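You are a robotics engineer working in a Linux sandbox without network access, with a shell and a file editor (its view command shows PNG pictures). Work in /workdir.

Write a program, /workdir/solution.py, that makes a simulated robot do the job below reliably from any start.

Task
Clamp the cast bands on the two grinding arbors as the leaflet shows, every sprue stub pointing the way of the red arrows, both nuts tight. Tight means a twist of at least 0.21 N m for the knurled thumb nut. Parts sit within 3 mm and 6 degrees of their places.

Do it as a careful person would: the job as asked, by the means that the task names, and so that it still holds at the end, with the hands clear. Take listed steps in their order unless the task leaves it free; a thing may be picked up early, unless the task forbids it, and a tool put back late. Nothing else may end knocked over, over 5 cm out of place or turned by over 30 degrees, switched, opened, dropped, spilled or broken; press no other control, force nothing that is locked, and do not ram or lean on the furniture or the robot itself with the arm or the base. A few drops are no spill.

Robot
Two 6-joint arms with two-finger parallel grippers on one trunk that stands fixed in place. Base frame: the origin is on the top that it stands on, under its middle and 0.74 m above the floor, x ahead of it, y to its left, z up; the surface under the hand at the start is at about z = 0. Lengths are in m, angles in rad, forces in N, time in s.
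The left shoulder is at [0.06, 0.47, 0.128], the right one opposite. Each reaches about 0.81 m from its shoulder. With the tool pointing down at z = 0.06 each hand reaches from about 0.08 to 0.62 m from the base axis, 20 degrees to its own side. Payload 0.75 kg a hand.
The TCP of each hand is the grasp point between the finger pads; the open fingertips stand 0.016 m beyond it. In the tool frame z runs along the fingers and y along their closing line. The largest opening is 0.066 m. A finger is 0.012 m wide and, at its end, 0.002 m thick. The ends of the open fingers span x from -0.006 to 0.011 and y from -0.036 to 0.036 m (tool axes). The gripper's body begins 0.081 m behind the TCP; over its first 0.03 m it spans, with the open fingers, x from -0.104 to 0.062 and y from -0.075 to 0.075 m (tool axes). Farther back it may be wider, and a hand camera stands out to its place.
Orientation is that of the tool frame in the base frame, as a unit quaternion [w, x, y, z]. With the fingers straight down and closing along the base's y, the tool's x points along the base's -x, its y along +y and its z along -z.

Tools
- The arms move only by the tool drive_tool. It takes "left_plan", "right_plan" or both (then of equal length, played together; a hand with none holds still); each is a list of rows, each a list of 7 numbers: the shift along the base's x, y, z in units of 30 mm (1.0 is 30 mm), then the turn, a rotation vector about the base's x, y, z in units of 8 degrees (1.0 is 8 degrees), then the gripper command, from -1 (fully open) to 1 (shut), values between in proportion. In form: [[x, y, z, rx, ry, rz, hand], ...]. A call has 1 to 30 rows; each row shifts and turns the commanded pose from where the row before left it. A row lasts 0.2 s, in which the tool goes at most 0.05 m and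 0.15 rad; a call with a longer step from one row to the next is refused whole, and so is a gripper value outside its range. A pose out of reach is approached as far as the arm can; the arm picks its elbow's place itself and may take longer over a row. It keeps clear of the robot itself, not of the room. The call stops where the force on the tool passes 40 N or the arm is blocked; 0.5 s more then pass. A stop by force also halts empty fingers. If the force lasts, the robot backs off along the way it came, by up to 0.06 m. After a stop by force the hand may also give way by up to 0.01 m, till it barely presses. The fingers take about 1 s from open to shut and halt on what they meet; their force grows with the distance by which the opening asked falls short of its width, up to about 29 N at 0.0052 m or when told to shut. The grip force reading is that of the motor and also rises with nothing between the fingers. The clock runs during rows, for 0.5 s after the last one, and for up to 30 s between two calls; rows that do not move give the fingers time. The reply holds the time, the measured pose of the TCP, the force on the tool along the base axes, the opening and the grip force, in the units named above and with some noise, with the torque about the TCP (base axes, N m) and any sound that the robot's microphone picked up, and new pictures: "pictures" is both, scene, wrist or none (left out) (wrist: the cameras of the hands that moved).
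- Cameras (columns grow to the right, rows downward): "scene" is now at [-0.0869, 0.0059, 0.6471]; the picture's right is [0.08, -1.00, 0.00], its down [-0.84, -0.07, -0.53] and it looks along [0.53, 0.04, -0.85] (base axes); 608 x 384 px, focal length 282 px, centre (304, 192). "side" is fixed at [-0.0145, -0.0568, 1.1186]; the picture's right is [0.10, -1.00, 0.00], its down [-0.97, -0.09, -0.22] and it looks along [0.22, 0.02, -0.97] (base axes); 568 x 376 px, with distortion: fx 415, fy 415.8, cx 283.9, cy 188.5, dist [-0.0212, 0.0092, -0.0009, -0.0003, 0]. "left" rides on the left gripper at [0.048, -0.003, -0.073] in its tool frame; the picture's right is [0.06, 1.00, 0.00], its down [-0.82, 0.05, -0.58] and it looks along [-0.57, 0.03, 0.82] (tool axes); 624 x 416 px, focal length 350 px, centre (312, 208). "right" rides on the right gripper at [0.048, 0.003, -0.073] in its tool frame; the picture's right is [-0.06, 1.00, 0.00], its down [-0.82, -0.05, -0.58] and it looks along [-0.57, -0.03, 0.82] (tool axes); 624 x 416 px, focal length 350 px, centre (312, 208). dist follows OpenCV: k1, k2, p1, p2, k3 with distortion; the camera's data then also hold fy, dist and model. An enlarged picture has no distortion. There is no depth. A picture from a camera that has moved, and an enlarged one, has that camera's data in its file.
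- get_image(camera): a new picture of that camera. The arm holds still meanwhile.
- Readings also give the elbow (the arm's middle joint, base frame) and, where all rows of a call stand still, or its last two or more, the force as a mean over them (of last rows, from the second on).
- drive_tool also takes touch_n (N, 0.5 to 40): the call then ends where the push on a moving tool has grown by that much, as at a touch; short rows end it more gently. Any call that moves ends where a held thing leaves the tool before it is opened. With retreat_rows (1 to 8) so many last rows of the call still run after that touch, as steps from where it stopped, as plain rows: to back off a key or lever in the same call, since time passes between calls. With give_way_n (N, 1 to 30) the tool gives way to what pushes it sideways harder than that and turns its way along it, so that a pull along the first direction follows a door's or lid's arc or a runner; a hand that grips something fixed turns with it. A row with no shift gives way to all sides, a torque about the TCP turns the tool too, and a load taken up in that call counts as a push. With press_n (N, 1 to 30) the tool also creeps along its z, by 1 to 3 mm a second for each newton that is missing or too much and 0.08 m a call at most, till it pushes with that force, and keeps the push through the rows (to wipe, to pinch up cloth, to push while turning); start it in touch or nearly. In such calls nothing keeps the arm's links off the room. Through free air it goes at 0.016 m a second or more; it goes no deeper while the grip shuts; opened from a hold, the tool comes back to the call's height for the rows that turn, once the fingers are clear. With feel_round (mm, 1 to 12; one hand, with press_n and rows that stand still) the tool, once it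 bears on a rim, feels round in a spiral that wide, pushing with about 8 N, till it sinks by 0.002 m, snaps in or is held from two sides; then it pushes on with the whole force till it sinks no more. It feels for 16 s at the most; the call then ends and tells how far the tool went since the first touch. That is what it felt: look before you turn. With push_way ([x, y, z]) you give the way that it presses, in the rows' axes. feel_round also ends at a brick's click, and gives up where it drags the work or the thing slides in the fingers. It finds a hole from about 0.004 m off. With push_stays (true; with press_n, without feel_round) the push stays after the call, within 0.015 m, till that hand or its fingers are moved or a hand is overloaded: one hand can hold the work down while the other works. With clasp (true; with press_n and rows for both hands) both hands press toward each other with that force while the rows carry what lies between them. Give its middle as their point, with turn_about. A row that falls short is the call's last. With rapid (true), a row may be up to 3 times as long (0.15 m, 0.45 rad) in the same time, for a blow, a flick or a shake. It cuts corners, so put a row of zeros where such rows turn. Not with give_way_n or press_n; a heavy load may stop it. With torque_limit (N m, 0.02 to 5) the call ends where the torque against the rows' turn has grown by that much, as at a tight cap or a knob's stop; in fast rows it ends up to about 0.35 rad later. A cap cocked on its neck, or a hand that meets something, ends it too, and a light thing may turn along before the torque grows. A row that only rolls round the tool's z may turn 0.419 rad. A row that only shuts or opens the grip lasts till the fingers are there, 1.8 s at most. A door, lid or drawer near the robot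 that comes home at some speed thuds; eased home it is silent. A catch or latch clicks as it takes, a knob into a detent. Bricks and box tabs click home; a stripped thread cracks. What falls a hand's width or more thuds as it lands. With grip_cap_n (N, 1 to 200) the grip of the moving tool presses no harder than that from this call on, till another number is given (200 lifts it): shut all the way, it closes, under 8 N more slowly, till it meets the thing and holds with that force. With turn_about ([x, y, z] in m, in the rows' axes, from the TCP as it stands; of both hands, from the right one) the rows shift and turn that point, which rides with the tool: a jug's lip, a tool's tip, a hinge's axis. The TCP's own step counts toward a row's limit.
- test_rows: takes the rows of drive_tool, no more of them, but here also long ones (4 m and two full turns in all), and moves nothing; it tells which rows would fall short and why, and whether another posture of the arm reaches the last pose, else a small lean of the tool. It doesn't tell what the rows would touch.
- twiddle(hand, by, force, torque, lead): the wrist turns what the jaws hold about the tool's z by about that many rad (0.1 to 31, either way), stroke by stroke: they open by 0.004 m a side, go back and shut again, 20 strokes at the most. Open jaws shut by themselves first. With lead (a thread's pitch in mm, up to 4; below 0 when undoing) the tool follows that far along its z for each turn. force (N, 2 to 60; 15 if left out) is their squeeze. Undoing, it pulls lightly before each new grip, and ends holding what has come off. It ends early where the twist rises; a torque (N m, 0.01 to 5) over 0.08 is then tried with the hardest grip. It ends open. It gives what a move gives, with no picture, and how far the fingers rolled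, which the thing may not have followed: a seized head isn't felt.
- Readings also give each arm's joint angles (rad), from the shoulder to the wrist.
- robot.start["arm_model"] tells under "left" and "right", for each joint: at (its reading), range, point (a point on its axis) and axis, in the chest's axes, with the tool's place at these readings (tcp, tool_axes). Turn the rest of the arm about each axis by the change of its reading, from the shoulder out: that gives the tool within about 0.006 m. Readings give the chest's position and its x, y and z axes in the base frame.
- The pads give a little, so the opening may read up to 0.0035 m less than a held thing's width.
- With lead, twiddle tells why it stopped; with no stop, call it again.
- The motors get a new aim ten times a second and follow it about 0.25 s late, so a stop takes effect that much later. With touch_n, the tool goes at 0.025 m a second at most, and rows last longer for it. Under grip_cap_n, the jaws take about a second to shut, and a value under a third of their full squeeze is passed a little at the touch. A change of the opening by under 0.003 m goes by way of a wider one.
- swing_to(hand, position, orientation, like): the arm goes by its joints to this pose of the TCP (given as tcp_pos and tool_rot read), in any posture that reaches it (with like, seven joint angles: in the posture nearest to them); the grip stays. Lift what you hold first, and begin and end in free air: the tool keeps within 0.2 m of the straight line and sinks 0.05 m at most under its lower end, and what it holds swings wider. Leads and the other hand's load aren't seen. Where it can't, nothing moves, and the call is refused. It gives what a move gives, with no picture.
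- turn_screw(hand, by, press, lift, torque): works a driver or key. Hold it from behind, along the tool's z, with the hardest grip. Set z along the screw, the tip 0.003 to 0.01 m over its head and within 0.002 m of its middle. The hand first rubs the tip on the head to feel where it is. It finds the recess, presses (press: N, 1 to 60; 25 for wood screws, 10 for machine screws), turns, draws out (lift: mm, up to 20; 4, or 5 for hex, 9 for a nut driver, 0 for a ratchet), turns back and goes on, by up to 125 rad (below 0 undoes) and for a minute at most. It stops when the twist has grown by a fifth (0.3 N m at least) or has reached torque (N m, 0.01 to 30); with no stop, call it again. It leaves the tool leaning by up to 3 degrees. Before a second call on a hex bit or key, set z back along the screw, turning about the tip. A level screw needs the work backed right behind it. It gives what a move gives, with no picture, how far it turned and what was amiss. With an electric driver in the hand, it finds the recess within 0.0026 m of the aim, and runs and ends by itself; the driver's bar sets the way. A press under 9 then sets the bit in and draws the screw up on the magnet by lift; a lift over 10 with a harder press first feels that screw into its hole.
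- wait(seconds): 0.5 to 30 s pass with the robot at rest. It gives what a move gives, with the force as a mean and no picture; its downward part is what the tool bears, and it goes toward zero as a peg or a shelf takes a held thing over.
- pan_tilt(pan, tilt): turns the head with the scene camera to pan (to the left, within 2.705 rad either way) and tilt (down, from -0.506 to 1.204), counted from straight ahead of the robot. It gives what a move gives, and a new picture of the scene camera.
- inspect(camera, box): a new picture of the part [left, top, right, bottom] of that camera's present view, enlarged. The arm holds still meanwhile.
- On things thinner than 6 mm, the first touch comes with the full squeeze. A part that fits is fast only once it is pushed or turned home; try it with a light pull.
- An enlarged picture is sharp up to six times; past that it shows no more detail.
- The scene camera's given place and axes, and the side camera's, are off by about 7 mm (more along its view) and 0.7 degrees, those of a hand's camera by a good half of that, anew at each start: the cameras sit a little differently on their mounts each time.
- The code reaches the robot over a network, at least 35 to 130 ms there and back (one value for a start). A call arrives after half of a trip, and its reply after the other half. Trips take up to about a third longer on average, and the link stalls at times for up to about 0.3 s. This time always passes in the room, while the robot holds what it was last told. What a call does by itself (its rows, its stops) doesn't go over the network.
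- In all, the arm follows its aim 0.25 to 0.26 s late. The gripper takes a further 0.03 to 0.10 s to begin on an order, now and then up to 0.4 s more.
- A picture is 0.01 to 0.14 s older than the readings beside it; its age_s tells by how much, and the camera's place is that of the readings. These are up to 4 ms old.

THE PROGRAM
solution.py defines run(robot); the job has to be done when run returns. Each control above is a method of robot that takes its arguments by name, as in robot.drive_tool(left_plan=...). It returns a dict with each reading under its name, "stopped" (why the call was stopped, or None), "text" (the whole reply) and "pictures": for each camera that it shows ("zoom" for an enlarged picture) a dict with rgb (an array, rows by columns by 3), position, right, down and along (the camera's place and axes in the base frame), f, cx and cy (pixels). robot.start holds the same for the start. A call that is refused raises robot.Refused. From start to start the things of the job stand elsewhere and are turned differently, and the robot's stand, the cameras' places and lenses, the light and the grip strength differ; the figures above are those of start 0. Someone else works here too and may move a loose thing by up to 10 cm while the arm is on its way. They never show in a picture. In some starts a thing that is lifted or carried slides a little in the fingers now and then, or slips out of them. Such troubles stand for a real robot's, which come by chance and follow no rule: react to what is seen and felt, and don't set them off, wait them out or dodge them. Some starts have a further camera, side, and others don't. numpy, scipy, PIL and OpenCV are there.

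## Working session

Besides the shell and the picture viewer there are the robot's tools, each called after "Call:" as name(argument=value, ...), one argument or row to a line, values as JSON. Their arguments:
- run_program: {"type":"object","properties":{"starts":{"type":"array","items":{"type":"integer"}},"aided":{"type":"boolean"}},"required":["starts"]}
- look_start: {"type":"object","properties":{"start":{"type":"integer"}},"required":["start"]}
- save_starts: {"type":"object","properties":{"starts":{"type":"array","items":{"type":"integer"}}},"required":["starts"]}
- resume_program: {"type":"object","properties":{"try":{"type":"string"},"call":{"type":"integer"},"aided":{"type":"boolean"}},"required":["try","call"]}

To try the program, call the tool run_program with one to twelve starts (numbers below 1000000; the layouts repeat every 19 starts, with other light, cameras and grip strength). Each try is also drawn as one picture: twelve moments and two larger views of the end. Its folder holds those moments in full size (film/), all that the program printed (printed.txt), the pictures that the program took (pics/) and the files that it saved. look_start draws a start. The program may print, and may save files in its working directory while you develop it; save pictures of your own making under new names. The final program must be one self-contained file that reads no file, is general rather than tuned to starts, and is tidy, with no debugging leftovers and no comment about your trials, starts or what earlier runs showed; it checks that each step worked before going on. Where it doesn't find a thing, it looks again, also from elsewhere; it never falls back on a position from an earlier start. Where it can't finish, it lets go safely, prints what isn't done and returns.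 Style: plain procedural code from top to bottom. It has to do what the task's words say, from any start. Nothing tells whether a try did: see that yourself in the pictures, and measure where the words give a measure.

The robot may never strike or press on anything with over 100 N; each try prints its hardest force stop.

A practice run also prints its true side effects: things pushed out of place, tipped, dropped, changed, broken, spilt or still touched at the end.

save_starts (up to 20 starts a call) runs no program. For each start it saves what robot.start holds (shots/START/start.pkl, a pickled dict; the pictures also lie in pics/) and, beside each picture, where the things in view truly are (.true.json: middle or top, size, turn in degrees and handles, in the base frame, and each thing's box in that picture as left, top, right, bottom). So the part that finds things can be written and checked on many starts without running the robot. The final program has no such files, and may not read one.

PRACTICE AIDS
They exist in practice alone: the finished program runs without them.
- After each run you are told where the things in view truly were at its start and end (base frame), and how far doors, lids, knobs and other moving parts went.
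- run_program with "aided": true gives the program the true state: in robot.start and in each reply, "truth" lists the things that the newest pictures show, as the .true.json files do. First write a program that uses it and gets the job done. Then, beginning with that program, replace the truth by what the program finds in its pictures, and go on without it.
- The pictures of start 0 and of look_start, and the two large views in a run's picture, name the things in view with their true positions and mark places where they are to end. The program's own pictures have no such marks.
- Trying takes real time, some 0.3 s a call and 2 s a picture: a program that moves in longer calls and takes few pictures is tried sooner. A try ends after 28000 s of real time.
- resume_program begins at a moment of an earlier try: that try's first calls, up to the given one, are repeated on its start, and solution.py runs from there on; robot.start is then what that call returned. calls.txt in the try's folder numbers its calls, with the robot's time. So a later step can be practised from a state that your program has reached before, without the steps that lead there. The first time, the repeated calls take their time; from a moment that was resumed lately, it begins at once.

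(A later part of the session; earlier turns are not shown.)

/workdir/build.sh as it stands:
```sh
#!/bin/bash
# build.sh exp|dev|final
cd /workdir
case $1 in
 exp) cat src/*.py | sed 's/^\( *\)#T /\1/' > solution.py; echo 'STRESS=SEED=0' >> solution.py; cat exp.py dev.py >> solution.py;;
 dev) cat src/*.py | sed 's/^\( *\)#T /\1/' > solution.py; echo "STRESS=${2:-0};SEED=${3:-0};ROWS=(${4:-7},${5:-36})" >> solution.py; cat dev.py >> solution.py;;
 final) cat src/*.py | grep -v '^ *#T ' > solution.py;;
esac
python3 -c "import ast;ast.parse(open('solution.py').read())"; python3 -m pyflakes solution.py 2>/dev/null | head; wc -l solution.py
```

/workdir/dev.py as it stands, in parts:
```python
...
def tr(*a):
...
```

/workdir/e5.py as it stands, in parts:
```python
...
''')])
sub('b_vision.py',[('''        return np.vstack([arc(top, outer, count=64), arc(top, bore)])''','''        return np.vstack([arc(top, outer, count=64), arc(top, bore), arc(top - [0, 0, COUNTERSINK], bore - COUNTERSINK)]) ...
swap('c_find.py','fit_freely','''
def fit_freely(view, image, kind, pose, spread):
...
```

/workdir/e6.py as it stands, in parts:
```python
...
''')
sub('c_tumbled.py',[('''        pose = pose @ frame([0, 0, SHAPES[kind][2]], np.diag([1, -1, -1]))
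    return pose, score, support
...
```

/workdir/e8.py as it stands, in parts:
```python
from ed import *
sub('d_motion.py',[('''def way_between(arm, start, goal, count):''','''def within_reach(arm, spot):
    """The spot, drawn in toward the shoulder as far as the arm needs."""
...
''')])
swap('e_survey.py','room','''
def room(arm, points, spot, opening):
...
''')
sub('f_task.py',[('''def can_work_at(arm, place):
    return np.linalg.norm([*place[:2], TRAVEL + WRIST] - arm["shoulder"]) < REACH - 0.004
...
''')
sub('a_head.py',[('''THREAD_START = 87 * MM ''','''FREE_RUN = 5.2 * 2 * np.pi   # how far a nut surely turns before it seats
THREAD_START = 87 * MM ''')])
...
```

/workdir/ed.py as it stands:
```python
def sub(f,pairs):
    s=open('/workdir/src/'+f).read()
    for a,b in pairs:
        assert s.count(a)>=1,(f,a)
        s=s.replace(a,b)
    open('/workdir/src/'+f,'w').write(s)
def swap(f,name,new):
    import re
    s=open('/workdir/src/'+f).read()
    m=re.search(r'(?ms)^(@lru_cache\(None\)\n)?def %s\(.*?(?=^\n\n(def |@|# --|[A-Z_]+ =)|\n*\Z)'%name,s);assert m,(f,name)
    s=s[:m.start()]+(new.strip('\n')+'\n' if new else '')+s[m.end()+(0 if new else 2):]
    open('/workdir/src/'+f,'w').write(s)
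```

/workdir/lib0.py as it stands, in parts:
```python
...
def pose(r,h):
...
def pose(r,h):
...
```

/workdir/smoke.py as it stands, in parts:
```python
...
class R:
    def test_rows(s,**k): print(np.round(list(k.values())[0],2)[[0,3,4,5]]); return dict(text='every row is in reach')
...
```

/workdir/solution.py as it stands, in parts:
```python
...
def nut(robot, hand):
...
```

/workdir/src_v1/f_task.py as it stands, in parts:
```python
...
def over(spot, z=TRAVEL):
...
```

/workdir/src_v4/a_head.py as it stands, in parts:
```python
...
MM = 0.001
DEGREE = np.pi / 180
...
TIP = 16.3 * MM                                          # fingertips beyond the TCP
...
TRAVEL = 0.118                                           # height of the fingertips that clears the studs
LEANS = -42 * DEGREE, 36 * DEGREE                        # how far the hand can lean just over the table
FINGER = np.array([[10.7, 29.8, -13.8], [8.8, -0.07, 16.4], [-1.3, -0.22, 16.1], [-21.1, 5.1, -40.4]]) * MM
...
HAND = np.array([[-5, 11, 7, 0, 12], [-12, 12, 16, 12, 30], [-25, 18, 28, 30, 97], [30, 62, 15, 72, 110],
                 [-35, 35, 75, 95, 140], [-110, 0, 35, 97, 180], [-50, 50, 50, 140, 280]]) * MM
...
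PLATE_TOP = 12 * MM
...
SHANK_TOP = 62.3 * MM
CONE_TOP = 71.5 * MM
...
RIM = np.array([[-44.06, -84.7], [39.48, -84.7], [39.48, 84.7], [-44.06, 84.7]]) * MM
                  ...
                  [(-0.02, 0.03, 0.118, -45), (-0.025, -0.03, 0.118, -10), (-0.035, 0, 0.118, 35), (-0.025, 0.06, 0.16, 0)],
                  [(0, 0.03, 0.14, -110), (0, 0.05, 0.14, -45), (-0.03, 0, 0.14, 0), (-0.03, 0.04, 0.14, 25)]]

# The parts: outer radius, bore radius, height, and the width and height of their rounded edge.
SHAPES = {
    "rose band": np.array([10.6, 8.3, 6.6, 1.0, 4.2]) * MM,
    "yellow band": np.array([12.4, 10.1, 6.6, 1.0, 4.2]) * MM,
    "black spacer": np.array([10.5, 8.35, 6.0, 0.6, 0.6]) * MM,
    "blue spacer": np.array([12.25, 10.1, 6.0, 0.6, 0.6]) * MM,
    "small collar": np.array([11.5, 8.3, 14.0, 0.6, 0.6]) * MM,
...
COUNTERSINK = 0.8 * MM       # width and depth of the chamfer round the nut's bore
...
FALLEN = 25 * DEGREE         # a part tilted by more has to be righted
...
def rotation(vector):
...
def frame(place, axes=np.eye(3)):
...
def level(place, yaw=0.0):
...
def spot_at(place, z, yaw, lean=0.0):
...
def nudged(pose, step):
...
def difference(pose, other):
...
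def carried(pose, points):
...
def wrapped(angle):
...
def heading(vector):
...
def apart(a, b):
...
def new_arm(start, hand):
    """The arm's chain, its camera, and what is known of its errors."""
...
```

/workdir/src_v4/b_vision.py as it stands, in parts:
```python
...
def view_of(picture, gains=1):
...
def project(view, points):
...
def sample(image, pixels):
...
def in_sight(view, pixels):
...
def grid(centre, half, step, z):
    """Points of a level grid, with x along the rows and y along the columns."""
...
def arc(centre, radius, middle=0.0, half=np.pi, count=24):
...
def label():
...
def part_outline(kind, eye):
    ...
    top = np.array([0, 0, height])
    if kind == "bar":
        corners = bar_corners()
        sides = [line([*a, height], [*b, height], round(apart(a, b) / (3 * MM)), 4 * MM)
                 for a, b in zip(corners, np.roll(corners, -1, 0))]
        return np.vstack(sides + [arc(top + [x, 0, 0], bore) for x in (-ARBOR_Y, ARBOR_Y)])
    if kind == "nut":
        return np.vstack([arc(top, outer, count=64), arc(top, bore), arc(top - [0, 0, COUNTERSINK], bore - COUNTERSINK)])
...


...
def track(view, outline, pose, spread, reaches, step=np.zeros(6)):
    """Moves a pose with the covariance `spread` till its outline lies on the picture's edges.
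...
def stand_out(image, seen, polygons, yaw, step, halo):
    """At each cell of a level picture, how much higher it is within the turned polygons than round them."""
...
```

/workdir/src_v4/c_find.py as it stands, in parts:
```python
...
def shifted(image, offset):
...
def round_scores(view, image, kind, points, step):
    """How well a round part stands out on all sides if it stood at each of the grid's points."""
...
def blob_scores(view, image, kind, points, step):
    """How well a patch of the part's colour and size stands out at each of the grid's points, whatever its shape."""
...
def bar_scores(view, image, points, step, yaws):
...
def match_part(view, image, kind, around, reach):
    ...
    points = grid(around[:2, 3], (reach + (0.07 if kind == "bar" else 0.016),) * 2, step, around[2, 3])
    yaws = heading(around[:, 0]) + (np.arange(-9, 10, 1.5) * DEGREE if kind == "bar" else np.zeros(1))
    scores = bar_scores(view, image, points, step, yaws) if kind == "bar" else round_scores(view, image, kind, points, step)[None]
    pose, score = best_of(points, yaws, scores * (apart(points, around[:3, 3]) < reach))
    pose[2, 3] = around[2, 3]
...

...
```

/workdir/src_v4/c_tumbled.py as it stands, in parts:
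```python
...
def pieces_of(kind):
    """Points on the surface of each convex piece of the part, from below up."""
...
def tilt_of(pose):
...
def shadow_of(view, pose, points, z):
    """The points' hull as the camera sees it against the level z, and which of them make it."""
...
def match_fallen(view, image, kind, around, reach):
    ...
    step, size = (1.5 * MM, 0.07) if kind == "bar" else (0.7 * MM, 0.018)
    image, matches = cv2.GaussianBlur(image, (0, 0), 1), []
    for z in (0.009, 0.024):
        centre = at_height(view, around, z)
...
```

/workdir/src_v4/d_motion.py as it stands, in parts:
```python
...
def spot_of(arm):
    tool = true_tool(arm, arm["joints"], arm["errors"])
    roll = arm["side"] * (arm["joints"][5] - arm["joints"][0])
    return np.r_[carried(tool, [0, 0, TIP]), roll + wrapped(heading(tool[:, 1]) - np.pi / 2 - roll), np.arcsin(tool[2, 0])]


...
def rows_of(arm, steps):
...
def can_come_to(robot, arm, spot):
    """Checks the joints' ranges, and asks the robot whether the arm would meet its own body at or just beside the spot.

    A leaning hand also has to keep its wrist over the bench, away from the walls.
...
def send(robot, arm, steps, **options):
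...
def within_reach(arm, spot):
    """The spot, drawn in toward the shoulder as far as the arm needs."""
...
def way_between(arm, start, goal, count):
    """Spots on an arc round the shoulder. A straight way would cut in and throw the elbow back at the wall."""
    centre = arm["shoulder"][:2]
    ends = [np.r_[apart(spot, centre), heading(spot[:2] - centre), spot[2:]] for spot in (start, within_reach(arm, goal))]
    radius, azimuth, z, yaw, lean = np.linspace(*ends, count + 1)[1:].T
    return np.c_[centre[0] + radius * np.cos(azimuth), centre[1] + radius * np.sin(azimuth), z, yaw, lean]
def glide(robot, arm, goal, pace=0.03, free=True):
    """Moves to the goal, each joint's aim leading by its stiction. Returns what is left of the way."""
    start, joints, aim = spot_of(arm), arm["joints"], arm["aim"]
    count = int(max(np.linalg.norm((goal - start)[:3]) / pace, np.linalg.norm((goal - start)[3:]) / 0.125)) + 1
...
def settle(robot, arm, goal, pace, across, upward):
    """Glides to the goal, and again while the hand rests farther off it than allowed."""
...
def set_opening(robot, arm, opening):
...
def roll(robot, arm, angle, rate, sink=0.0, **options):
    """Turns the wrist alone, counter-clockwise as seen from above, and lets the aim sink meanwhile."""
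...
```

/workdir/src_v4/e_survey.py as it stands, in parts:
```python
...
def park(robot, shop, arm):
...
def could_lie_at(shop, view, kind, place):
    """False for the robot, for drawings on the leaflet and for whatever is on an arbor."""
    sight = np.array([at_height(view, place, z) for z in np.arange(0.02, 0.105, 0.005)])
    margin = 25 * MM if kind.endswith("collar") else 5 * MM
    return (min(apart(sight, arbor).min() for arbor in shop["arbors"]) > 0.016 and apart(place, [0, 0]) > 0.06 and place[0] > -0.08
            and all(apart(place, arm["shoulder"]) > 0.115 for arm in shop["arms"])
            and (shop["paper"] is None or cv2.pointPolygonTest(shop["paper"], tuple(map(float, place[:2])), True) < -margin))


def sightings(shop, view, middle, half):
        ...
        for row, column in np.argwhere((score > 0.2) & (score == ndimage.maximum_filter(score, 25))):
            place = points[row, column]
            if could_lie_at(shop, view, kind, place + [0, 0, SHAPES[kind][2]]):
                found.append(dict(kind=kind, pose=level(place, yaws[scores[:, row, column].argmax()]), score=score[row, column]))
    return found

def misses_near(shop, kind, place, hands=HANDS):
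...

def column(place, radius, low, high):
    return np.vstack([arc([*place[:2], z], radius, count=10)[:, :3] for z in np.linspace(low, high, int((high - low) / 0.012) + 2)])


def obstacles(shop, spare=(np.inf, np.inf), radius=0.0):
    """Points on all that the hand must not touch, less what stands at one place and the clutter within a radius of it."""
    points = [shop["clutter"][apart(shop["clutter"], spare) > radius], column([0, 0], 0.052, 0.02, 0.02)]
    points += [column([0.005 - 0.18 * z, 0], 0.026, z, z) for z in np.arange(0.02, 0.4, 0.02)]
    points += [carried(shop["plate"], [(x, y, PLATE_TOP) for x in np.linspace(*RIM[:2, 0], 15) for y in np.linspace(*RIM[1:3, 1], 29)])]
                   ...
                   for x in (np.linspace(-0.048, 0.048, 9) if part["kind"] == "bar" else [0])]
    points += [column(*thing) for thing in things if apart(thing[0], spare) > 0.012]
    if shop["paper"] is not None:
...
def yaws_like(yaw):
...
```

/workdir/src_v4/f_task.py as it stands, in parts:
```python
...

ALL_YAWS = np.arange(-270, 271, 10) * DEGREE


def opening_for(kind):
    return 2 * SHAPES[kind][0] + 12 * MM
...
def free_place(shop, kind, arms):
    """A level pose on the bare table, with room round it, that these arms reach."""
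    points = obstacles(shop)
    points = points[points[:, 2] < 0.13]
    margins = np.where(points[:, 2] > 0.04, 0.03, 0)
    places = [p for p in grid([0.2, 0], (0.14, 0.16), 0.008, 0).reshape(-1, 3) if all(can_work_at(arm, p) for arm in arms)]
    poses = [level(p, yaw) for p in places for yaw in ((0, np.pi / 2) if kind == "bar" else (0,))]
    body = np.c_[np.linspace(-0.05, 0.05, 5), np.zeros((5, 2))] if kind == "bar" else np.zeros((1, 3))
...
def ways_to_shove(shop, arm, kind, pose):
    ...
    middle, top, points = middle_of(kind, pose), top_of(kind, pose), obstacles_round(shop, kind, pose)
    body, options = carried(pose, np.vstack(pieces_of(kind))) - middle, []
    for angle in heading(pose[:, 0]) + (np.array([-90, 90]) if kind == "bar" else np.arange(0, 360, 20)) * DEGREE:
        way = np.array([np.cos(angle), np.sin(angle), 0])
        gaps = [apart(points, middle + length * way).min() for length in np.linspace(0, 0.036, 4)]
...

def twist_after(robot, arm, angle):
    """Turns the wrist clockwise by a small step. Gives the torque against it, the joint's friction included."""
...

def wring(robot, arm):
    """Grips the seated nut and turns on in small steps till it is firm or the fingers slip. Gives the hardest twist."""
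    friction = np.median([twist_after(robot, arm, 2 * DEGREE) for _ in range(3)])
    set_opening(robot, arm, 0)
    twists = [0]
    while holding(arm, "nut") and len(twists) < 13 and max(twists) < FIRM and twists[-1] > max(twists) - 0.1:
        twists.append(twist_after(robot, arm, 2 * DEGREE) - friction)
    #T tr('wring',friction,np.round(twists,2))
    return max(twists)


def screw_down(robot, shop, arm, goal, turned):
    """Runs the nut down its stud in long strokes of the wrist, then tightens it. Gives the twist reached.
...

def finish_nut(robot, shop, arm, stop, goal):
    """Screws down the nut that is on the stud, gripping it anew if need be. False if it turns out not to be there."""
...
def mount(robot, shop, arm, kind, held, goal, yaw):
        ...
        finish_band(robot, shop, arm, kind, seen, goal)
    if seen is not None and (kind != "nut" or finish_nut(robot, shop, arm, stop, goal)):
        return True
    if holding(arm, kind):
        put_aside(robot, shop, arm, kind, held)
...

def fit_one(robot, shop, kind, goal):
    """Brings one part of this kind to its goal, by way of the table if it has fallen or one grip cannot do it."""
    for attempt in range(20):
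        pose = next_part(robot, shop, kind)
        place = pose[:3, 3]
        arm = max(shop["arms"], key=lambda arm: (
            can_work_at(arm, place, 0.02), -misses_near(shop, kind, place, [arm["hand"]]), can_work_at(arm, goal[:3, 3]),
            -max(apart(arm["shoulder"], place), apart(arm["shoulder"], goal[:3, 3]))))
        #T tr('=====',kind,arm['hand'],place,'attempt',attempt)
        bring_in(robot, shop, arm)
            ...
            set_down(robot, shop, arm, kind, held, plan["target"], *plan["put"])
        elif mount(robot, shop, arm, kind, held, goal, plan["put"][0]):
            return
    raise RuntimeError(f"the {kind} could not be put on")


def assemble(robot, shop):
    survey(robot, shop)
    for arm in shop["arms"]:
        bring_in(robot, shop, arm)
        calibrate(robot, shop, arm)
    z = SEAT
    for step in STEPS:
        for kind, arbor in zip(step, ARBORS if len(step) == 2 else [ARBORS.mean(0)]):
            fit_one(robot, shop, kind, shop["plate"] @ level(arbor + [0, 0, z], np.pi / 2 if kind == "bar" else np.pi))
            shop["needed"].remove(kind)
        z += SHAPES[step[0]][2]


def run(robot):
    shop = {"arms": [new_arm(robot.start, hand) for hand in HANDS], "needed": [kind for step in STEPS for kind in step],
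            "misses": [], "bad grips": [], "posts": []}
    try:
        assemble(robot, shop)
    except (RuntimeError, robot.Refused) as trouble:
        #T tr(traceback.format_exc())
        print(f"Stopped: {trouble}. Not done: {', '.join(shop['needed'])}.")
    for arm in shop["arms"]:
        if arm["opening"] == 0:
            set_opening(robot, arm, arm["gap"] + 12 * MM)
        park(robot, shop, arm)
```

```bash
cd /workdir && cat > e9.py <<'EOF'
from ed import sub, swap
swap('f_task.py','wring','''
def wring(robot, arm):
    """Grips the seated nut and turns on in small steps till it is firm or the fingers slip. Gives the hardest twist."""
    friction = np.median([twist_after(robot, arm) for _ in range(5)][1:])
    set_opening(robot, arm, 0)
    twists = [0]
    while holding(arm, "nut") and len(twists) < 22 and max(twists) < FIRM and twists[-1] > max(twists) - 0.1:
        twists.append(twist_after(robot, arm) - friction)
    #T tr('wring',friction,np.round(twists,2))
    return max(twists)
''')
swap('f_task.py','twist_after','''
def twist_after(robot, arm):
    """Turns the wrist clockwise by a small step. Gives the torque against it, the joint's friction included."""
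    return roll(robot, arm, -1.2 * DEGREE, 0.1)[arm["hand"] + "_ft_torque"][2]
''')
swap('f_task.py','screw_down','''
def turning_room(shop, arm, grip):
    """The ends of the widest run of yaws through which the open hand can turn round a nut."""
    points = obstacles(shop, grip, 0.016)
    clear = np.array([room(arm, points, np.r_[grip, yaw, 0], opening_for("nut")) > 0.012 for yaw in ALL_YAWS])
    runs = ndimage.label(clear)[0]
    return ALL_YAWS[runs == np.bincount(runs, clear).argmax()][[0, -1]]


def screw_down(robot, arm, grip, span, turned, seated):
    """Runs the nut down its stud in long strokes of the wrist, then tightens it. Gives the twist reached.

    The last strokes are slow and short enough for one call, so that the stop on torque cannot miss the seat.
    """
    twists = [0]
    while turned < 2.3 * FREE_RUN and len(twists) < 7:
        start = spot_of(arm)[3]
        if seated:
            twists.append(wring(robot, arm))
            if max(twists) >= FIRM or sum(twist > TIGHT + 0.03 for twist in twists) >= 2:
                break
            seated = max(twists[-2:]) > 0.08 or len(twists) % 2 == 0
        else:
            set_opening(robot, arm, 0)
            if not holding(arm, "nut"):
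                break
            angle = max(0.3, start - span[0])
            angle, rate = (angle, 0.4) if turned + angle < FREE_RUN else (min(angle, 4.1), 0.14)
            seated = bool(roll(robot, arm, -angle, rate, angle / (2 * np.pi) * PITCH, torque_limit=0.12)["stopped"])
            turned += max(0.5, start - spot_of(arm)[3])
            #T tr('stroke',spot_of(arm)*[1000,1000,1000,57.3,57.3],turned/6.283)
        set_opening(robot, arm, opening_for("nut"))
        if apart(spot_of(arm), grip) > 4 * MM:
            rise(robot, arm)
            settle(robot, arm, spot_at(grip, TRAVEL, spot_of(arm)[3]), 0.008, 1.5 * MM, 3 * MM)
        if not seated or spot_of(arm)[3] < span[0] + 0.6:
            roll(robot, arm, span[1] - spot_of(arm)[3], 0.44)
        if np.abs(spot_of(arm)[:3] - grip).max() > (0.7 if seated else 1.2) * MM:
            settle(robot, arm, np.r_[grip, spot_of(arm)[3], 0], 0.003, (0.9 if seated else 1.5) * MM, 1.5 * MM)
    return max(twists)
''')
swap('f_task.py','finish_nut','''
def tighten(robot, shop, arm, goal, seated=False):
    """Screws down the nut that is on the stud, gripping it anew if need be. Gives the twist, or 0 if no nut is there."""
    grip = np.r_[as_felt(arm, goal)[:2, 3], THREAD_START]
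    span = turning_room(shop, arm, grip)
    #T tr('span',span[0],span[-1])
    for attempt in range(3):
        if not holding(arm, "nut"):
            spot = np.r_[grip, np.clip(spot_of(arm)[3], span[0] + 1, span[1]), 0]
            arm["opening"] = opening_for("nut")
            travel(robot, shop, arm, over(spot))
            settle(robot, arm, over(spot), 0.02, 1.5 * MM, 3 * MM)
            settle(robot, arm, spot, 0.004, MM, 1.5 * MM)
        twist = screw_down(robot, arm, grip, span, FREE_RUN if attempt or seated else 0, seated and attempt == 0)
        let_go(robot, arm, "nut")
        down = seen_on_arbor(robot, shop, arm, "nut", goal) is not None
        if down and twist >= TIGHT:
            return twist
        if not down and twist == 0 and seen_on_arbor(robot, shop, arm, "nut", frame(grip, goal[:3, :3])) is None:
            return 0
    raise RuntimeError(f"a nut is not down on the bar and tight (twist {twist:.2f} N m)")
''')
sub('f_task.py',[
('''    if seen is not None and (kind != "nut" or finish_nut(robot, shop, arm, stop, goal)):
        return True
''','''    if seen is not None and (kind != "nut" or tighten(robot, shop, arm, goal)):
        return True
'''),
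('''    """Brings one part of this kind to its goal, by way of the table if it has fallen or one grip cannot do it."""
''','''    """Brings one part to its goal, by way of the table if one grip cannot do it. Gives the arm that put it there."""
'''),
('''plan["put"][0]):
            return
''','''plan["put"][0]):
            return arm
'''),
])
swap('f_task.py','assemble','''
def assemble(robot, shop):
    survey(robot, shop)
    for arm in shop["arms"]:
        bring_in(robot, shop, arm)
        calibrate(robot, shop, arm)
    z, mounted = SEAT, []
    for step in STEPS:
        for kind, arbor in zip(step, ARBORS if len(step) == 2 else [ARBORS.mean(0)]):
            goal = shop["plate"] @ level(arbor + [0, 0, z], np.pi / 2 if kind == "bar" else np.pi)
            mounted.append((fit_one(robot, shop, kind, goal), goal))
            shop["needed"].remove(kind)
        z += SHAPES[step[0]][2]
    # The stacks may settle under the nuts, so both are gone over once more.
    for side, (arm, goal) in zip(HANDS, mounted[-2:]):
        #T tr('===== again',arm['hand'],0)
        bring_in(robot, shop, arm)
        twist = tighten(robot, shop, arm, goal, seated=True)
        if not twist:
            raise RuntimeError(f"the {side} nut is no longer on its stud")
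        print(f"The {side} nut is tight: {twist:.2f} N m.")


def release(robot, arm):
    """Lowers whatever the fingers hold till it rests on something, and opens them."""
    if arm["opening"] == 0:
        if arm["gap"] > 3 * MM:
            rows = max(1, int(spot_of(arm)[2] / (4 * MM)))
            send(robot, arm, [np.array([0, 0, -4 * MM, 0, 0, 0])] * rows, touch_n=14)
        set_opening(robot, arm, arm["gap"] + 12 * MM)
''')
swap('f_task.py','run','''
def run(robot):
    shop = {"arms": [new_arm(robot.start, hand) for hand in HANDS], "needed": [kind for step in STEPS for kind in step],
            "misses": [], "bad grips": [], "posts": []}
    try:
        assemble(robot, shop)
    except (RuntimeError, ValueError, cv2.error, robot.Refused) as trouble:
        #T tr(traceback.format_exc())
        print(f"Stopped: {trouble}. Not done: {', '.join(shop['needed']) or 'the last check of the nuts'}.")
    for arm in shop["arms"]:
        release(robot, arm)
        park(robot, shop, arm)
''')
EOF
python3 e9.py && ./build.sh final && cat src/*.py | grep -v '^ *#T ' | awk 'length>120 {print length": "$0}' | cut -c1-170
```

```text
1794 solution.py
124:                   [(-0.02, 0.03, 0.118, -45), (-0.025, -0.03, 0.118, -10), (-0.035, 0, 0.118, 35), (-0.025, 0.06, 0.16, 0)],
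121:         return np.vstack([arc(top, outer, count=64), arc(top, bore), arc(top - [0, 0, COUNTERSINK], bore - COUNTERSINK)])
123:     round_it = cv2.dilate(within, cv2.getStructuringElement(cv2.MORPH_ELLIPSE, (2 * round(halo / step) + 1,) * 2)) - within
122:     """A known thing's best fit in a picture. apparent(errors) tells where it would appear if the arm had these errors."""
127:         fits.append(dict(pose=nudged(rough, step), firmness=np.linalg.inv(doubt + wobble), support=support, apparent=apparent))
125:     view = dict(view_of(pictures[0]), pose=arm["mount"], rgb=np.mean([one["rgb"] for one in pictures], 0).astype(np.float32))
122:             jacobian = np.array([difference(piece["apparent"](errors + 1e-5 * e), expected) / 1e-5 for e in np.eye(16)]).T
136:     off = ((along - saturation) / saturation_leeway) ** 2 + (across / hue_leeway) ** 2 + (((r + g + b) / 3 - light) / light_leeway) ** 2
121:         beside = np.where(towards @ out > 0, *(shifted(plane, out * (outer + 1.3 * MM) / step) for plane in (foot, top)))
143:     within = np.mean([shifted(top, arm * 0.0075 / step if kind == "nut" else arm * 0.5 * bore / step) for arm in arc(0, 1, count=8)[:, :2]], 0)
123:     return stand_out(sample(image, pixels), in_sight(view, pixels), [arc(0, SHAPES[kind][0] + MM)[:, :2]], 0, step, 5 * MM)
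130:     scores = bar_scores(view, image, points, step, yaws) if kind == "bar" else round_scores(view, image, kind, points, step)[None]
121:     """Fits the part's outline to the picture's edges, starting once from those of its colour. Gives pose and support."""
128:     step, _, support = max((track(view, outline, pose, spread, (0.3, 0.25), start) for start in starts), key=lambda fit: fit[2])
124:     pixels = [project(view, carried(pose, spine + offset * MM * across)) for offset in (-2.4, -1.8, -0.8, 0, 0.8, 1.8, 2.4)]
126:     contrast = ndimage.gaussian_filter1d(contrast * np.all([in_sight(view, p) for p in pixels[1:-1]], (0, 1)), 2, mode="wrap")
126:         before, point, after = (np.array([np.interp(marks + offset, lengths, c, period=lengths[-1]) for c in piece[hull].T]).T
131:         return [rotation([0, 0, yaw]) @ rotation([roll, 0, 0]) for yaw in np.arange(0, 180, 4) * DEGREE for roll in (0, np.pi / 2)]
121:     """For each attitude and a few heights, the pose within reach that matches the part's colour best, with its score."""
124:             mouths = [shadow_of(view, pose, arc([0, 0, end], SHAPES[kind][1])[:, :3], z)[0] for end in (0, SHAPES[kind][2])]
130:     light = np.log(sample(cv2.GaussianBlur(view["rgb"][..., :2].mean(2), (0, 0), 0.7), project(view, carried(pose, points))) + 10)
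123:     return np.r_[carried(tool, [0, 0, TIP]), roll + wrapped(heading(tool[:, 1]) - np.pi / 2 - roll), np.arcsin(tool[2, 0])]
122:     reply = robot.test_rows(**{arm["hand"] + "_plan": rows_of(arm, [difference(b, a) for a, b in zip(poses, poses[1:])])})
122:     ends = [np.r_[apart(spot, centre), heading(spot[:2] - centre), spot[2:]] for spot in (start, within_reach(arm, goal))]
126:         trailing = np.where(ways != 0, lead - ways * arm["stiction"], lead - np.clip(lead, -arm["stiction"], arm["stiction"]))
123:             cv2.fillPoly(head["hidden"], [np.round(project(head, np.c_[hull, np.zeros(len(hull))])).astype(np.int32)], 255)
131:     return (min(apart(sight, arbor).min() for arbor in shop["arbors"]) > 0.016 and apart(place, [0, 0]) > 0.06 and place[0] > -0.08
125:             and (shop["paper"] is None or cv2.pointPolygonTest(shop["paper"], tuple(map(float, place[:2])), True) < -margin))
130:             scores = np.array([round_scores(view, image, kind, points, step), 0.8 * blob_scores(view, image, kind, points, step)])
129:                 found.append(dict(kind=kind, pose=level(place, yaws[scores[:, row, column].argmax()]), score=score[row, column]))
132:     return np.vstack([arc([*place[:2], z], radius, count=10)[:, :3] for z in np.linspace(low, high, int((high - low) / 0.012) + 2)])
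122:     """Points on all that the hand must not touch, less what stands at one place and the clutter within a radius of it."""
136:     points += [carried(shop["plate"], [(x, y, PLATE_TOP) for x in np.linspace(*RIM[:2, 0], 15) for y in np.linspace(*RIM[1:3, 1], 29)])]
122:     outside = [np.maximum(HAND[:, 0] - x, x - HAND[:, 1]), np.abs(y) - widths, np.maximum(HAND[:, 3] - z, z - HAND[:, 4])]
124:     return max(yaws, key=lambda yaw: min(room(arm, points, np.r_[place, yaw, 0], opening), 0.015) - 0.001 * abs(yaw - near))
127:             before, after = (spot_at(carried(shop["plate"], [x, y * arm["side"], 0]), TRAVEL, end[3]) for end in (start, goal))
129:         for place, yaw in (([x, y + 0.05 * arm["side"]], 0), ([x, y + 0.05 * arm["side"]], -2.6), ([0.36, 0.2 * arm["side"]], 0),
128:                            ([0.3, 0.38 * arm["side"]], 0), ([0.12, 0.2 * arm["side"]], 0), ([-0.02, 0.22 * arm["side"]], -0.5)):
121:             spot = spot_at(carried(plate, [x, y * arm["side"], 0]), z, heading(plate[:, 0]) + arm["side"] * yaw * DEGREE)
123:     places = [p for p in grid([0.2, 0], (0.14, 0.16), 0.008, 0).reshape(-1, 3) if all(can_work_at(arm, p) for arm in arms)]
122:     yaws = ALL_YAWS if np.sin(tilt) < 0.25 else yaws_like(way + np.add.outer([0, np.pi], np.array([0, -12, 12]) * DEGREE))
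122:                 options.append((merit, yaw, lean, lean if on_head and not turning_over else np.clip(lean + turn, *LEANS)))
129:     if (kind == "bar" and tilt_of(pose) > 2 * FALLEN) or sum(apart(spot, pose[:3, 3]) < 0.012 for spot in shop["bad grips"]) > 3:
124:         yaw = best_yaw(arm, points[points[:, 2] > 0.04], np.r_[pose[:2, 3], 0.04], opening_for(kind), yaws, spot_of(arm)[3])
128:                 plan["take"] = plan["take"][0] + wrapped(2 * (heading(pose[:, 0]) - heading(before[:, 0]))) / 2, plan["take"][1]
124:     """Strokes of the shut fingers, from behind the part or from within its bore, that bring it to more room. Best first."""
121:         for (back, yaw), depth, lean in product(starts, (min(7 * MM, 0.7 * np.ptp(body[:, 2])), 3 * MM), (0, -0.4, 0.4)):
124:         stages = [(CONE_TOP + 0.002, 0.006), (max(SHANK_TOP - 0.007, aim[2, 3] + 0.002), 0.004), (aim[2, 3] + 0.002, 0.006)]
136:     travel(robot, shop, arm, max(beside, key=lambda spot: min(0.015, room(arm, points, spot, 0.03)) - 0.01 * apart(spot, spot_of(arm))))
121:     """Screws down the nut that is on the stud, gripping it anew if need be. Gives the twist, or 0 if no nut is there."""
121:             can_work_at(arm, place, 0.02), -misses_near(shop, kind, place, [arm["hand"]]), can_work_at(arm, goal[:3, 3]),
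```

```bash
cd /workdir && cp -r src src_v5 && cat > e10.py <<'EOF'
from ed import sub, swap
sub('a_head.py',[
('''                  [(-0.02, 0.03, 0.118, -45), (-0.025, -0.03, 0.118, -10), (-0.035, 0, 0.118, 35), (-0.025, 0.06, 0.16, 0)],
''','''                  [(-0.02, 0.03, 0.118, -45), (-0.025, -0.03, 0.118, -10), (-0.035, 0, 0.118, 35),
                   (-0.025, 0.06, 0.16, 0)],
'''),
('''(-0.03, 0.04, 0.14, 25)]]
''','''(-0.03, 0.04, 0.14, 25)]]
'''),
])
sub('b_vision.py',[
('''        return np.vstack([arc(top, outer, count=64), arc(top, bore), arc(top - [0, 0, COUNTERSINK], bore - COUNTERSINK)])
''','''        throat = arc(top - [0, 0, COUNTERSINK], bore - COUNTERSINK)
        return np.vstack([arc(top, outer, count=64), arc(top, bore), throat])
'''),
('''    round_it = cv2.dilate(within, cv2.getStructuringElement(cv2.MORPH_ELLIPSE, (2 * round(halo / step) + 1,) * 2)) - within
''','''    disc = cv2.getStructuringElement(cv2.MORPH_ELLIPSE, (2 * round(halo / step) + 1,) * 2)
    round_it = cv2.dilate(within, disc) - within
'''),
('''    """A known thing's best fit in a picture. apparent(errors) tells where it would appear if the arm had these errors."""
''','''    """A known thing's best fit in a picture. apparent(errors) tells where it would appear with these arm errors."""
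'''),
('''        fits.append(dict(pose=nudged(rough, step), firmness=np.linalg.inv(doubt + wobble), support=support, apparent=apparent))
''','''        firmness = np.linalg.inv(doubt + wobble)
        fits.append(dict(pose=nudged(rough, step), firmness=firmness, support=support, apparent=apparent))
'''),
('''    view = dict(view_of(pictures[0]), pose=arm["mount"], rgb=np.mean([one["rgb"] for one in pictures], 0).astype(np.float32))
''','''    mean = np.mean([one["rgb"] for one in pictures], 0).astype(np.float32)
    view = dict(view_of(pictures[0]), pose=arm["mount"], rgb=mean)
'''),
('''            jacobian = np.array([difference(piece["apparent"](errors + 1e-5 * e), expected) / 1e-5 for e in np.eye(16)]).T
''','''            changes = [difference(piece["apparent"](errors + 1e-5 * e), expected) for e in np.eye(16)]
            jacobian = np.transpose(changes) / 1e-5
'''),
])
sub('c_find.py',[
('''    off = ((along - saturation) / saturation_leeway) ** 2 + (across / hue_leeway) ** 2 + (((r + g + b) / 3 - light) / light_leeway) ** 2
''','''    off = (((along - saturation) / saturation_leeway) ** 2 + (across / hue_leeway) ** 2
           + (((r + g + b) / 3 - light) / light_leeway) ** 2)
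'''),
('''        beside = np.where(towards @ out > 0, *(shifted(plane, out * (outer + 1.3 * MM) / step) for plane in (foot, top)))
''','''        beyond = out * (outer + 1.3 * MM) / step
        beside = np.where(towards @ out > 0, shifted(foot, beyond), shifted(top, beyond))
'''),
('''    within = np.mean([shifted(top, arm * 0.0075 / step if kind == "nut" else arm * 0.5 * bore / step) for arm in arc(0, 1, count=8)[:, :2]], 0)
''','''    inner = arc(0, 7.5 * MM if kind == "nut" else 0.5 * bore, count=8)[:, :2]
    within = np.mean([shifted(top, offset / step) for offset in inner], 0)
'''),
('''    return stand_out(sample(image, pixels), in_sight(view, pixels), [arc(0, SHAPES[kind][0] + MM)[:, :2]], 0, step, 5 * MM)
''','''    disc = arc(0, SHAPES[kind][0] + MM)[:, :2]
    return stand_out(sample(image, pixels), in_sight(view, pixels), [disc], 0, step, 5 * MM)
'''),
('''    yaws = heading(around[:, 0]) + (np.arange(-9, 10, 1.5) * DEGREE if kind == "bar" else np.zeros(1))
    scores = bar_scores(view, image, points, step, yaws) if kind == "bar" else round_scores(view, image, kind, points, step)[None]
''','''    if kind == "bar":
        yaws = heading(around[:, 0]) + np.arange(-9, 10, 1.5) * DEGREE
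        scores = bar_scores(view, image, points, step, yaws)
    else:
        yaws, scores = [heading(around[:, 0])], round_scores(view, image, kind, points, step)[None]
'''),
('''    """Fits the part's outline to the picture's edges, starting once from those of its colour. Gives pose and support."""
''','''    """Fits the part's outline to the picture's edges, once by way of those of its colour. Gives pose and support."""
'''),
('''    step, _, support = max((track(view, outline, pose, spread, (0.3, 0.25), start) for start in starts), key=lambda fit: fit[2])
''','''    fits = [track(view, outline, pose, spread, (0.3, 0.25), start) for start in starts]
    step, _, support = max(fits, key=lambda fit: fit[2])
'''),
('''    pixels = [project(view, carried(pose, spine + offset * MM * across)) for offset in (-2.4, -1.8, -0.8, 0, 0.8, 1.8, 2.4)]
''','''    offsets = np.array([-2.4, -1.8, -0.8, 0, 0.8, 1.8, 2.4]) * MM
    pixels = [project(view, carried(pose, spine + offset * across)) for offset in offsets]
'''),
('''    contrast = ndimage.gaussian_filter1d(contrast * np.all([in_sight(view, p) for p in pixels[1:-1]], (0, 1)), 2, mode="wrap")
''','''    seen = np.all([in_sight(view, p) for p in pixels[1:-1]], (0, 1))
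    contrast = ndimage.gaussian_filter1d(contrast * seen, 2, mode="wrap")
'''),
])
sub('c_tumbled.py',[
('''        before, point, after = (np.array([np.interp(marks + offset, lengths, c, period=lengths[-1]) for c in piece[hull].T]).T
                                for offset in (-0.5 * MM, 0, 0.5 * MM))
''','''        before, point, after = (
            np.array([np.interp(marks + offset, lengths, c, period=lengths[-1]) for c in piece[hull].T]).T
            for offset in (-0.5 * MM, 0, 0.5 * MM))
'''),
('''        return [rotation([0, 0, yaw]) @ rotation([roll, 0, 0]) for yaw in np.arange(0, 180, 4) * DEGREE for roll in (0, np.pi / 2)]
''','''        return [rotation([0, 0, yaw]) @ rotation([tilt, 0, 0])
                for yaw in np.arange(0, 180, 4) * DEGREE for tilt in (0, np.pi / 2)]
'''),
('''    """For each attitude and a few heights, the pose within reach that matches the part's colour best, with its score."""
''','''    """For each attitude and height, the pose within reach that matches the part's colour best, with its score."""
'''),
('''            mouths = [shadow_of(view, pose, arc([0, 0, end], SHAPES[kind][1])[:, :3], z)[0] for end in (0, SHAPES[kind][2])]
''','''            mouths = [shadow_of(view, pose, arc([0, 0, end], bore)[:, :3], z)[0] for end in (0, height)]
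'''),
('''    image, matches = cv2.GaussianBlur(image, (0, 0), 1), []
''','''    _, bore, height, _, _ = SHAPES[kind]
    image, matches = cv2.GaussianBlur(image, (0, 0), 1), []
'''),
('''    light = np.log(sample(cv2.GaussianBlur(view["rgb"][..., :2].mean(2), (0, 0), 0.7), project(view, carried(pose, points))) + 10)
''','''    grey = cv2.GaussianBlur(view["rgb"][..., :2].mean(2), (0, 0), 0.7)
    light = np.log(sample(grey, project(view, carried(pose, points))) + 10)
'''),
])
sub('d_motion.py',[
('''    roll = arm["side"] * (arm["joints"][5] - arm["joints"][0])
    return np.r_[carried(tool, [0, 0, TIP]), roll + wrapped(heading(tool[:, 1]) - np.pi / 2 - roll), np.arcsin(tool[2, 0])]
''','''    wound = arm["side"] * (arm["joints"][5] - arm["joints"][0])
    yaw = wound + wrapped(heading(tool[:, 1]) - np.pi / 2 - wound)
    return np.r_[carried(tool, [0, 0, TIP]), yaw, np.arcsin(tool[2, 0])]
'''),
('''    """Checks the joints' ranges, and asks the robot whether the arm would meet its own body at or just beside the spot.
''','''    """Checks the joints' ranges, and asks the robot whether the arm would meet its own body at or beside the spot.
'''),
('''    reply = robot.test_rows(**{arm["hand"] + "_plan": rows_of(arm, [difference(b, a) for a, b in zip(poses, poses[1:])])})
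''','''    rows = rows_of(arm, [difference(b, a) for a, b in zip(poses, poses[1:])])
    reply = robot.test_rows(**{arm["hand"] + "_plan": rows})
'''),
('''    centre = arm["shoulder"][:2]
    ends = [np.r_[apart(spot, centre), heading(spot[:2] - centre), spot[2:]] for spot in (start, within_reach(arm, goal))]
''','''    centre, goal = arm["shoulder"][:2], within_reach(arm, goal)
    ends = [np.r_[apart(spot, centre), heading(spot[:2] - centre), spot[2:]] for spot in (start, goal)]
'''),
('''        trailing = np.where(ways != 0, lead - ways * arm["stiction"], lead - np.clip(lead, -arm["stiction"], arm["stiction"]))
''','''        trailing = lead - np.where(ways != 0, ways * arm["stiction"], np.clip(lead, -arm["stiction"], arm["stiction"]))
'''),
('''    """Moves to the goal, each joint's aim leading by its stiction. Returns what is left of the way."""
''','''    """Moves to the goal, each joint's aim leading by its stiction. Gives what is left of the way.

    A move through free air also corrects what is known of the joints' droop and stiction.
    """
'''),
])
sub('e_survey.py',[
('''            cv2.fillPoly(head["hidden"], [np.round(project(head, np.c_[hull, np.zeros(len(hull))])).astype(np.int32)], 255)
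''','''            corners = project(head, np.c_[hull, np.zeros(len(hull))])
            cv2.fillPoly(head["hidden"], [np.round(corners).astype(np.int32)], 255)
'''),
('''    margin = 25 * MM if kind.endswith("collar") else 5 * MM
    return (min(apart(sight, arbor).min() for arbor in shop["arbors"]) > 0.016 and apart(place, [0, 0]) > 0.06 and place[0] > -0.08
            and all(apart(place, arm["shoulder"]) > 0.115 for arm in shop["arms"])
            and (shop["paper"] is None or cv2.pointPolygonTest(shop["paper"], tuple(map(float, place[:2])), True) < -margin))
''','''    on_arbor = min(apart(sight, arbor).min() for arbor in shop["arbors"]) <= 0.016
    on_robot = apart(place, [0, 0]) <= 0.06 or any(apart(place, arm["shoulder"]) <= 0.115 for arm in shop["arms"])
    point, margin = tuple(map(float, place[:2])), 25 * MM if kind.endswith("collar") else 5 * MM
    on_leaflet = shop["paper"] is not None and cv2.pointPolygonTest(shop["paper"], point, True) >= -margin
    return place[0] > -0.08 and not (on_arbor or on_robot or on_leaflet)
'''),
('''            scores = np.array([round_scores(view, image, kind, points, step), 0.8 * blob_scores(view, image, kind, points, step)])
''','''            scores = np.array([round_scores(view, image, kind, points, step),
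                               0.8 * blob_scores(view, image, kind, points, step)])
'''),
('''            place = points[row, column]
            if could_lie_at(shop, view, kind, place + [0, 0, SHAPES[kind][2]]):
                found.append(dict(kind=kind, pose=level(place, yaws[scores[:, row, column].argmax()]), score=score[row, column]))
''','''            place, yaw = points[row, column], yaws[scores[:, row, column].argmax()]
            if could_lie_at(shop, view, kind, place + [0, 0, SHAPES[kind][2]]):
                found.append(dict(kind=kind, pose=level(place, yaw), score=score[row, column]))
'''),
('''def column(place, radius, low, high):
    return np.vstack([arc([*place[:2], z], radius, count=10)[:, :3] for z in np.linspace(low, high, int((high - low) / 0.012) + 2)])
''','''def drum(place, radius, low, high):
    heights = np.linspace(low, high, int((high - low) / 0.012) + 2)
    return np.vstack([arc([*place[:2], z], radius, count=10)[:, :3] for z in heights])
'''),
('''    """Points on all that the hand must not touch, less what stands at one place and the clutter within a radius of it."""
''','''    """Points on all that the hand must not touch, less what stands at one place and the clutter within a radius."""
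'''),
('column([0, 0], 0.052','drum([0, 0], 0.052'),('[column([0.005','[drum([0.005'),('[column(*thing)','[drum(*thing)'),
('''    points += [carried(shop["plate"], [(x, y, PLATE_TOP) for x in np.linspace(*RIM[:2, 0], 15) for y in np.linspace(*RIM[1:3, 1], 29)])]
''','''    plate = list(product(np.linspace(*RIM[:2, 0], 15), np.linspace(*RIM[1:3, 1], 29), [PLATE_TOP]))
    points += [carried(shop["plate"], plate)]
'''),
('''    outside = [np.maximum(HAND[:, 0] - x, x - HAND[:, 1]), np.abs(y) - widths, np.maximum(HAND[:, 3] - z, z - HAND[:, 4])]
''','''    outside = [np.maximum(HAND[:, 0] - x, x - HAND[:, 1]), np.abs(y) - widths,
               np.maximum(HAND[:, 3] - z, z - HAND[:, 4])]
'''),
('''    return max(yaws, key=lambda yaw: min(room(arm, points, np.r_[place, yaw, 0], opening), 0.015) - 0.001 * abs(yaw - near))
''','''    merits = [min(room(arm, points, np.r_[place, yaw, 0], opening), 0.015) - 0.001 * abs(yaw - near) for yaw in yaws]
    return yaws[np.argmax(merits)]
'''),
('''            before, after = (spot_at(carried(shop["plate"], [x, y * arm["side"], 0]), TRAVEL, end[3]) for end in (start, goal))
''','''            place = carried(shop["plate"], [x, y * arm["side"], 0])
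            before, after = spot_at(place, TRAVEL, start[3]), spot_at(place, TRAVEL, goal[3])
'''),
('''        for place, yaw in (([x, y + 0.05 * arm["side"]], 0), ([x, y + 0.05 * arm["side"]], -2.6), ([0.36, 0.2 * arm["side"]], 0),
                           ([0.3, 0.38 * arm["side"]], 0), ([0.12, 0.2 * arm["side"]], 0), ([-0.02, 0.22 * arm["side"]], -0.5)):
            yaw = best_yaw(arm, points, [*place, TRAVEL], arm["opening"], ALL_YAWS, yaw * arm["side"])
''','''        by_plate = y * arm["side"] + 0.05
        for ahead, aside, yaw in [(x, by_plate, 0), (x, by_plate, -2.6), *SEARCHING_VIEWS]:
            place = ahead, aside * arm["side"]
            yaw = best_yaw(arm, points, [*place, TRAVEL], arm["opening"], ALL_YAWS, yaw * arm["side"])
'''),
('''            spot = spot_at(carried(plate, [x, y * arm["side"], 0]), z, heading(plate[:, 0]) + arm["side"] * yaw * DEGREE)
''','''            place = carried(plate, [x, y * arm["side"], 0])
            spot = spot_at(place, z, heading(plate[:, 0]) + arm["side"] * yaw * DEGREE)
'''),
])
sub('a_head.py',[
('''LEANS = -42''','''ALL_YAWS = np.arange(-270, 271, 10) * DEGREE
LEANS = -42'''),
('''
# The parts: outer radius''','''# Spots from which a hand looks over the bench, in the base frame: x, y to the hand's own side, and yaw.
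SEARCHING_VIEWS = [(0.36, 0.2, 0), (0.3, 0.38, 0), (0.12, 0.2, 0), (-0.02, 0.22, -0.5)]

# The parts: outer radius'''),
])
sub('f_task.py',[
('''ALL_YAWS = np.arange(-270, 271, 10) * DEGREE


''',''),
('''    places = [p for p in grid([0.2, 0], (0.14, 0.16), 0.008, 0).reshape(-1, 3) if all(can_work_at(arm, p) for arm in arms)]
''','''    places = grid([0.2, 0], (0.14, 0.16), 0.008, 0).reshape(-1, 3)
    places = [p for p in places if all(can_work_at(arm, p) for arm in arms)]
'''),
('''    yaws = ALL_YAWS if np.sin(tilt) < 0.25 else yaws_like(way + np.add.outer([0, np.pi], np.array([0, -12, 12]) * DEGREE))
    options = []
    for yaw in yaws:
''','''    across = yaws_like(way + np.array([0, -12, 12, 180, 168, 192]) * DEGREE)
    options = []
    for yaw in ALL_YAWS if np.sin(tilt) < 0.25 else across:
'''),
('''                options.append((merit, yaw, lean, lean if on_head and not turning_over else np.clip(lean + turn, *LEANS)))
''','''                put_lean = lean if on_head and not turning_over else np.clip(lean + turn, *LEANS)
                options.append((merit, yaw, lean, put_lean))
'''),
('''    if (kind == "bar" and tilt_of(pose) > 2 * FALLEN) or sum(apart(spot, pose[:3, 3]) < 0.012 for spot in shop["bad grips"]) > 3:
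''','''    failures = sum(apart(spot, pose[:3, 3]) < 0.012 for spot in shop["bad grips"])
    if failures > 3 or (kind == "bar" and tilt_of(pose) > 2 * FALLEN):
'''),
('''    points = obstacles(shop)
    for attempt in range(2):
        yaw = best_yaw(arm, points[points[:, 2] > 0.04], np.r_[pose[:2, 3], 0.04], opening_for(kind), yaws, spot_of(arm)[3])
''','''    points = obstacles(shop)
    tall = points[points[:, 2] > 0.04]
    for attempt in range(2):
        yaw = best_yaw(arm, tall, np.r_[pose[:2, 3], 0.04], opening_for(kind), yaws, spot_of(arm)[3])
'''),
('''                plan["take"] = plan["take"][0] + wrapped(2 * (heading(pose[:, 0]) - heading(before[:, 0]))) / 2, plan["take"][1]
''','''                turn = wrapped(2 * (heading(pose[:, 0]) - heading(before[:, 0]))) / 2
                plan["take"] = plan["take"][0] + turn, plan["take"][1]
'''),
('''    """Strokes of the shut fingers, from behind the part or from within its bore, that bring it to more room. Best first."""
''','''    """Strokes of the shut fingers, from behind the part or within its bore, that bring it to more room. Best first."""
'''),
('''        for (back, yaw), depth, lean in product(starts, (min(7 * MM, 0.7 * np.ptp(body[:, 2])), 3 * MM), (0, -0.4, 0.4)):
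''','''        for (back, yaw), depth, lean in product(starts, depths, (0, -0.4, 0.4)):
'''),
('''    body, options = carried(pose, np.vstack(pieces_of(kind))) - middle, []
''','''    body, options = carried(pose, np.vstack(pieces_of(kind))) - middle, []
    depths = min(7 * MM, 0.7 * np.ptp(body[:, 2])), 3 * MM
'''),
('''        stages = [(CONE_TOP + 0.002, 0.006), (max(SHANK_TOP - 0.007, aim[2, 3] + 0.002), 0.004), (aim[2, 3] + 0.002, 0.006)]
''','''        last = aim[2, 3] + 0.002
        stages = [(CONE_TOP + 0.002, 0.006), (max(SHANK_TOP - 0.007, last), 0.004), (last, 0.006)]
'''),
('''    travel(robot, shop, arm, max(beside, key=lambda spot: min(0.015, room(arm, points, spot, 0.03)) - 0.01 * apart(spot, spot_of(arm))))
''','''    merits = [min(0.015, room(arm, points, spot, 0.03)) - 0.01 * apart(spot, spot_of(arm)) for spot in beside]
    travel(robot, shop, arm, beside[np.argmax(merits)])
'''),
('''    """Screws down the nut that is on the stud, gripping it anew if need be. Gives the twist, or 0 if no nut is there."""
''','''    """Screws down the nut on the stud, gripping it anew if need be. Gives the twist, or 0 if no nut is there."""
'''),
('''        arm = max(shop["arms"], key=lambda arm: (
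            can_work_at(arm, place, 0.02), -misses_near(shop, kind, place, [arm["hand"]]), can_work_at(arm, goal[:3, 3]),
            -max(apart(arm["shoulder"], place), apart(arm["shoulder"], goal[:3, 3]))))
''','''        arm = arm_for(shop, kind, place, goal[:3, 3])
'''),
('''def fit_one(robot''','''def arm_for(shop, kind, place, target):
    """The arm that reaches the part, has missed it least often, reaches the target, and else is the nearer."""
    return max(shop["arms"], key=lambda arm: (
        can_work_at(arm, place, 0.02), -misses_near(shop, kind, place, [arm["hand"]]), can_work_at(arm, target),
        -max(apart(arm["shoulder"], place), apart(arm["shoulder"], target))))


def fit_one(robot'''),
])
EOF
python3 e10.py && ./build.sh final && awk 'length>120 {print length": "$0}' solution.py; python3 -m pyflakes solution.py; grep -n "column" solution.py; python3 - <<'EOF'
import ast,re
s=open('/workdir/solution.py').read();t=ast.parse(s)
names=[n.name for n in t.body if isinstance(n,ast.FunctionDef)]+[x.id for n in t.body if isinstance(n,ast.Assign) for y in n.targets for x in ast.walk(y) if isinstance(x,ast.Name)]
print('unused',[n for n in names if len(re.findall(r'\b%s\b'%n,s))<2])
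# locals never read, and locals shadowing module functions
top=set(names)
for f in t.body:
    if isinstance(f,ast.FunctionDef):
        st={n.id for n in ast.walk(f) if isinstance(n,ast.Name) and isinstance(n.ctx,ast.Store)}|{a.arg for a in f.args.args}
        ld={n.id for n in ast.walk(f) if isinstance(n,ast.Name) and isinstance(n.ctx,ast.Load)}
        if st-ld-{'_'}: print(f.name,'unread',st-ld-{'_'})
        if st&top: print(f.name,'shadows',st&top)
EOF
```

```text
1842 solution.py
242:    """Points of a level grid, with x along the rows and y along the columns."""
1029:        for row, column in np.argwhere((score > 0.2) & (score == ndimage.maximum_filter(score, 25))):
1030:            place, yaw = points[row, column], yaws[scores[:, row, column].argmax()]
1032:                found.append(dict(kind=kind, pose=level(place, yaw), score=score[row, column]))
unused []
in_sight shadows {'inside'}
part_outline shadows {'rise'}
round_scores shadows {'rise'}
pieces_of shadows {'rise'}
plan_carry unread {'merit'}
plan_carry shadows {'take'}
leaning_place unread {'merit'}
find_from_above unread {'attempt'}
fit_one unread {'attempt'}
python3.13: No module named pyflakes
```

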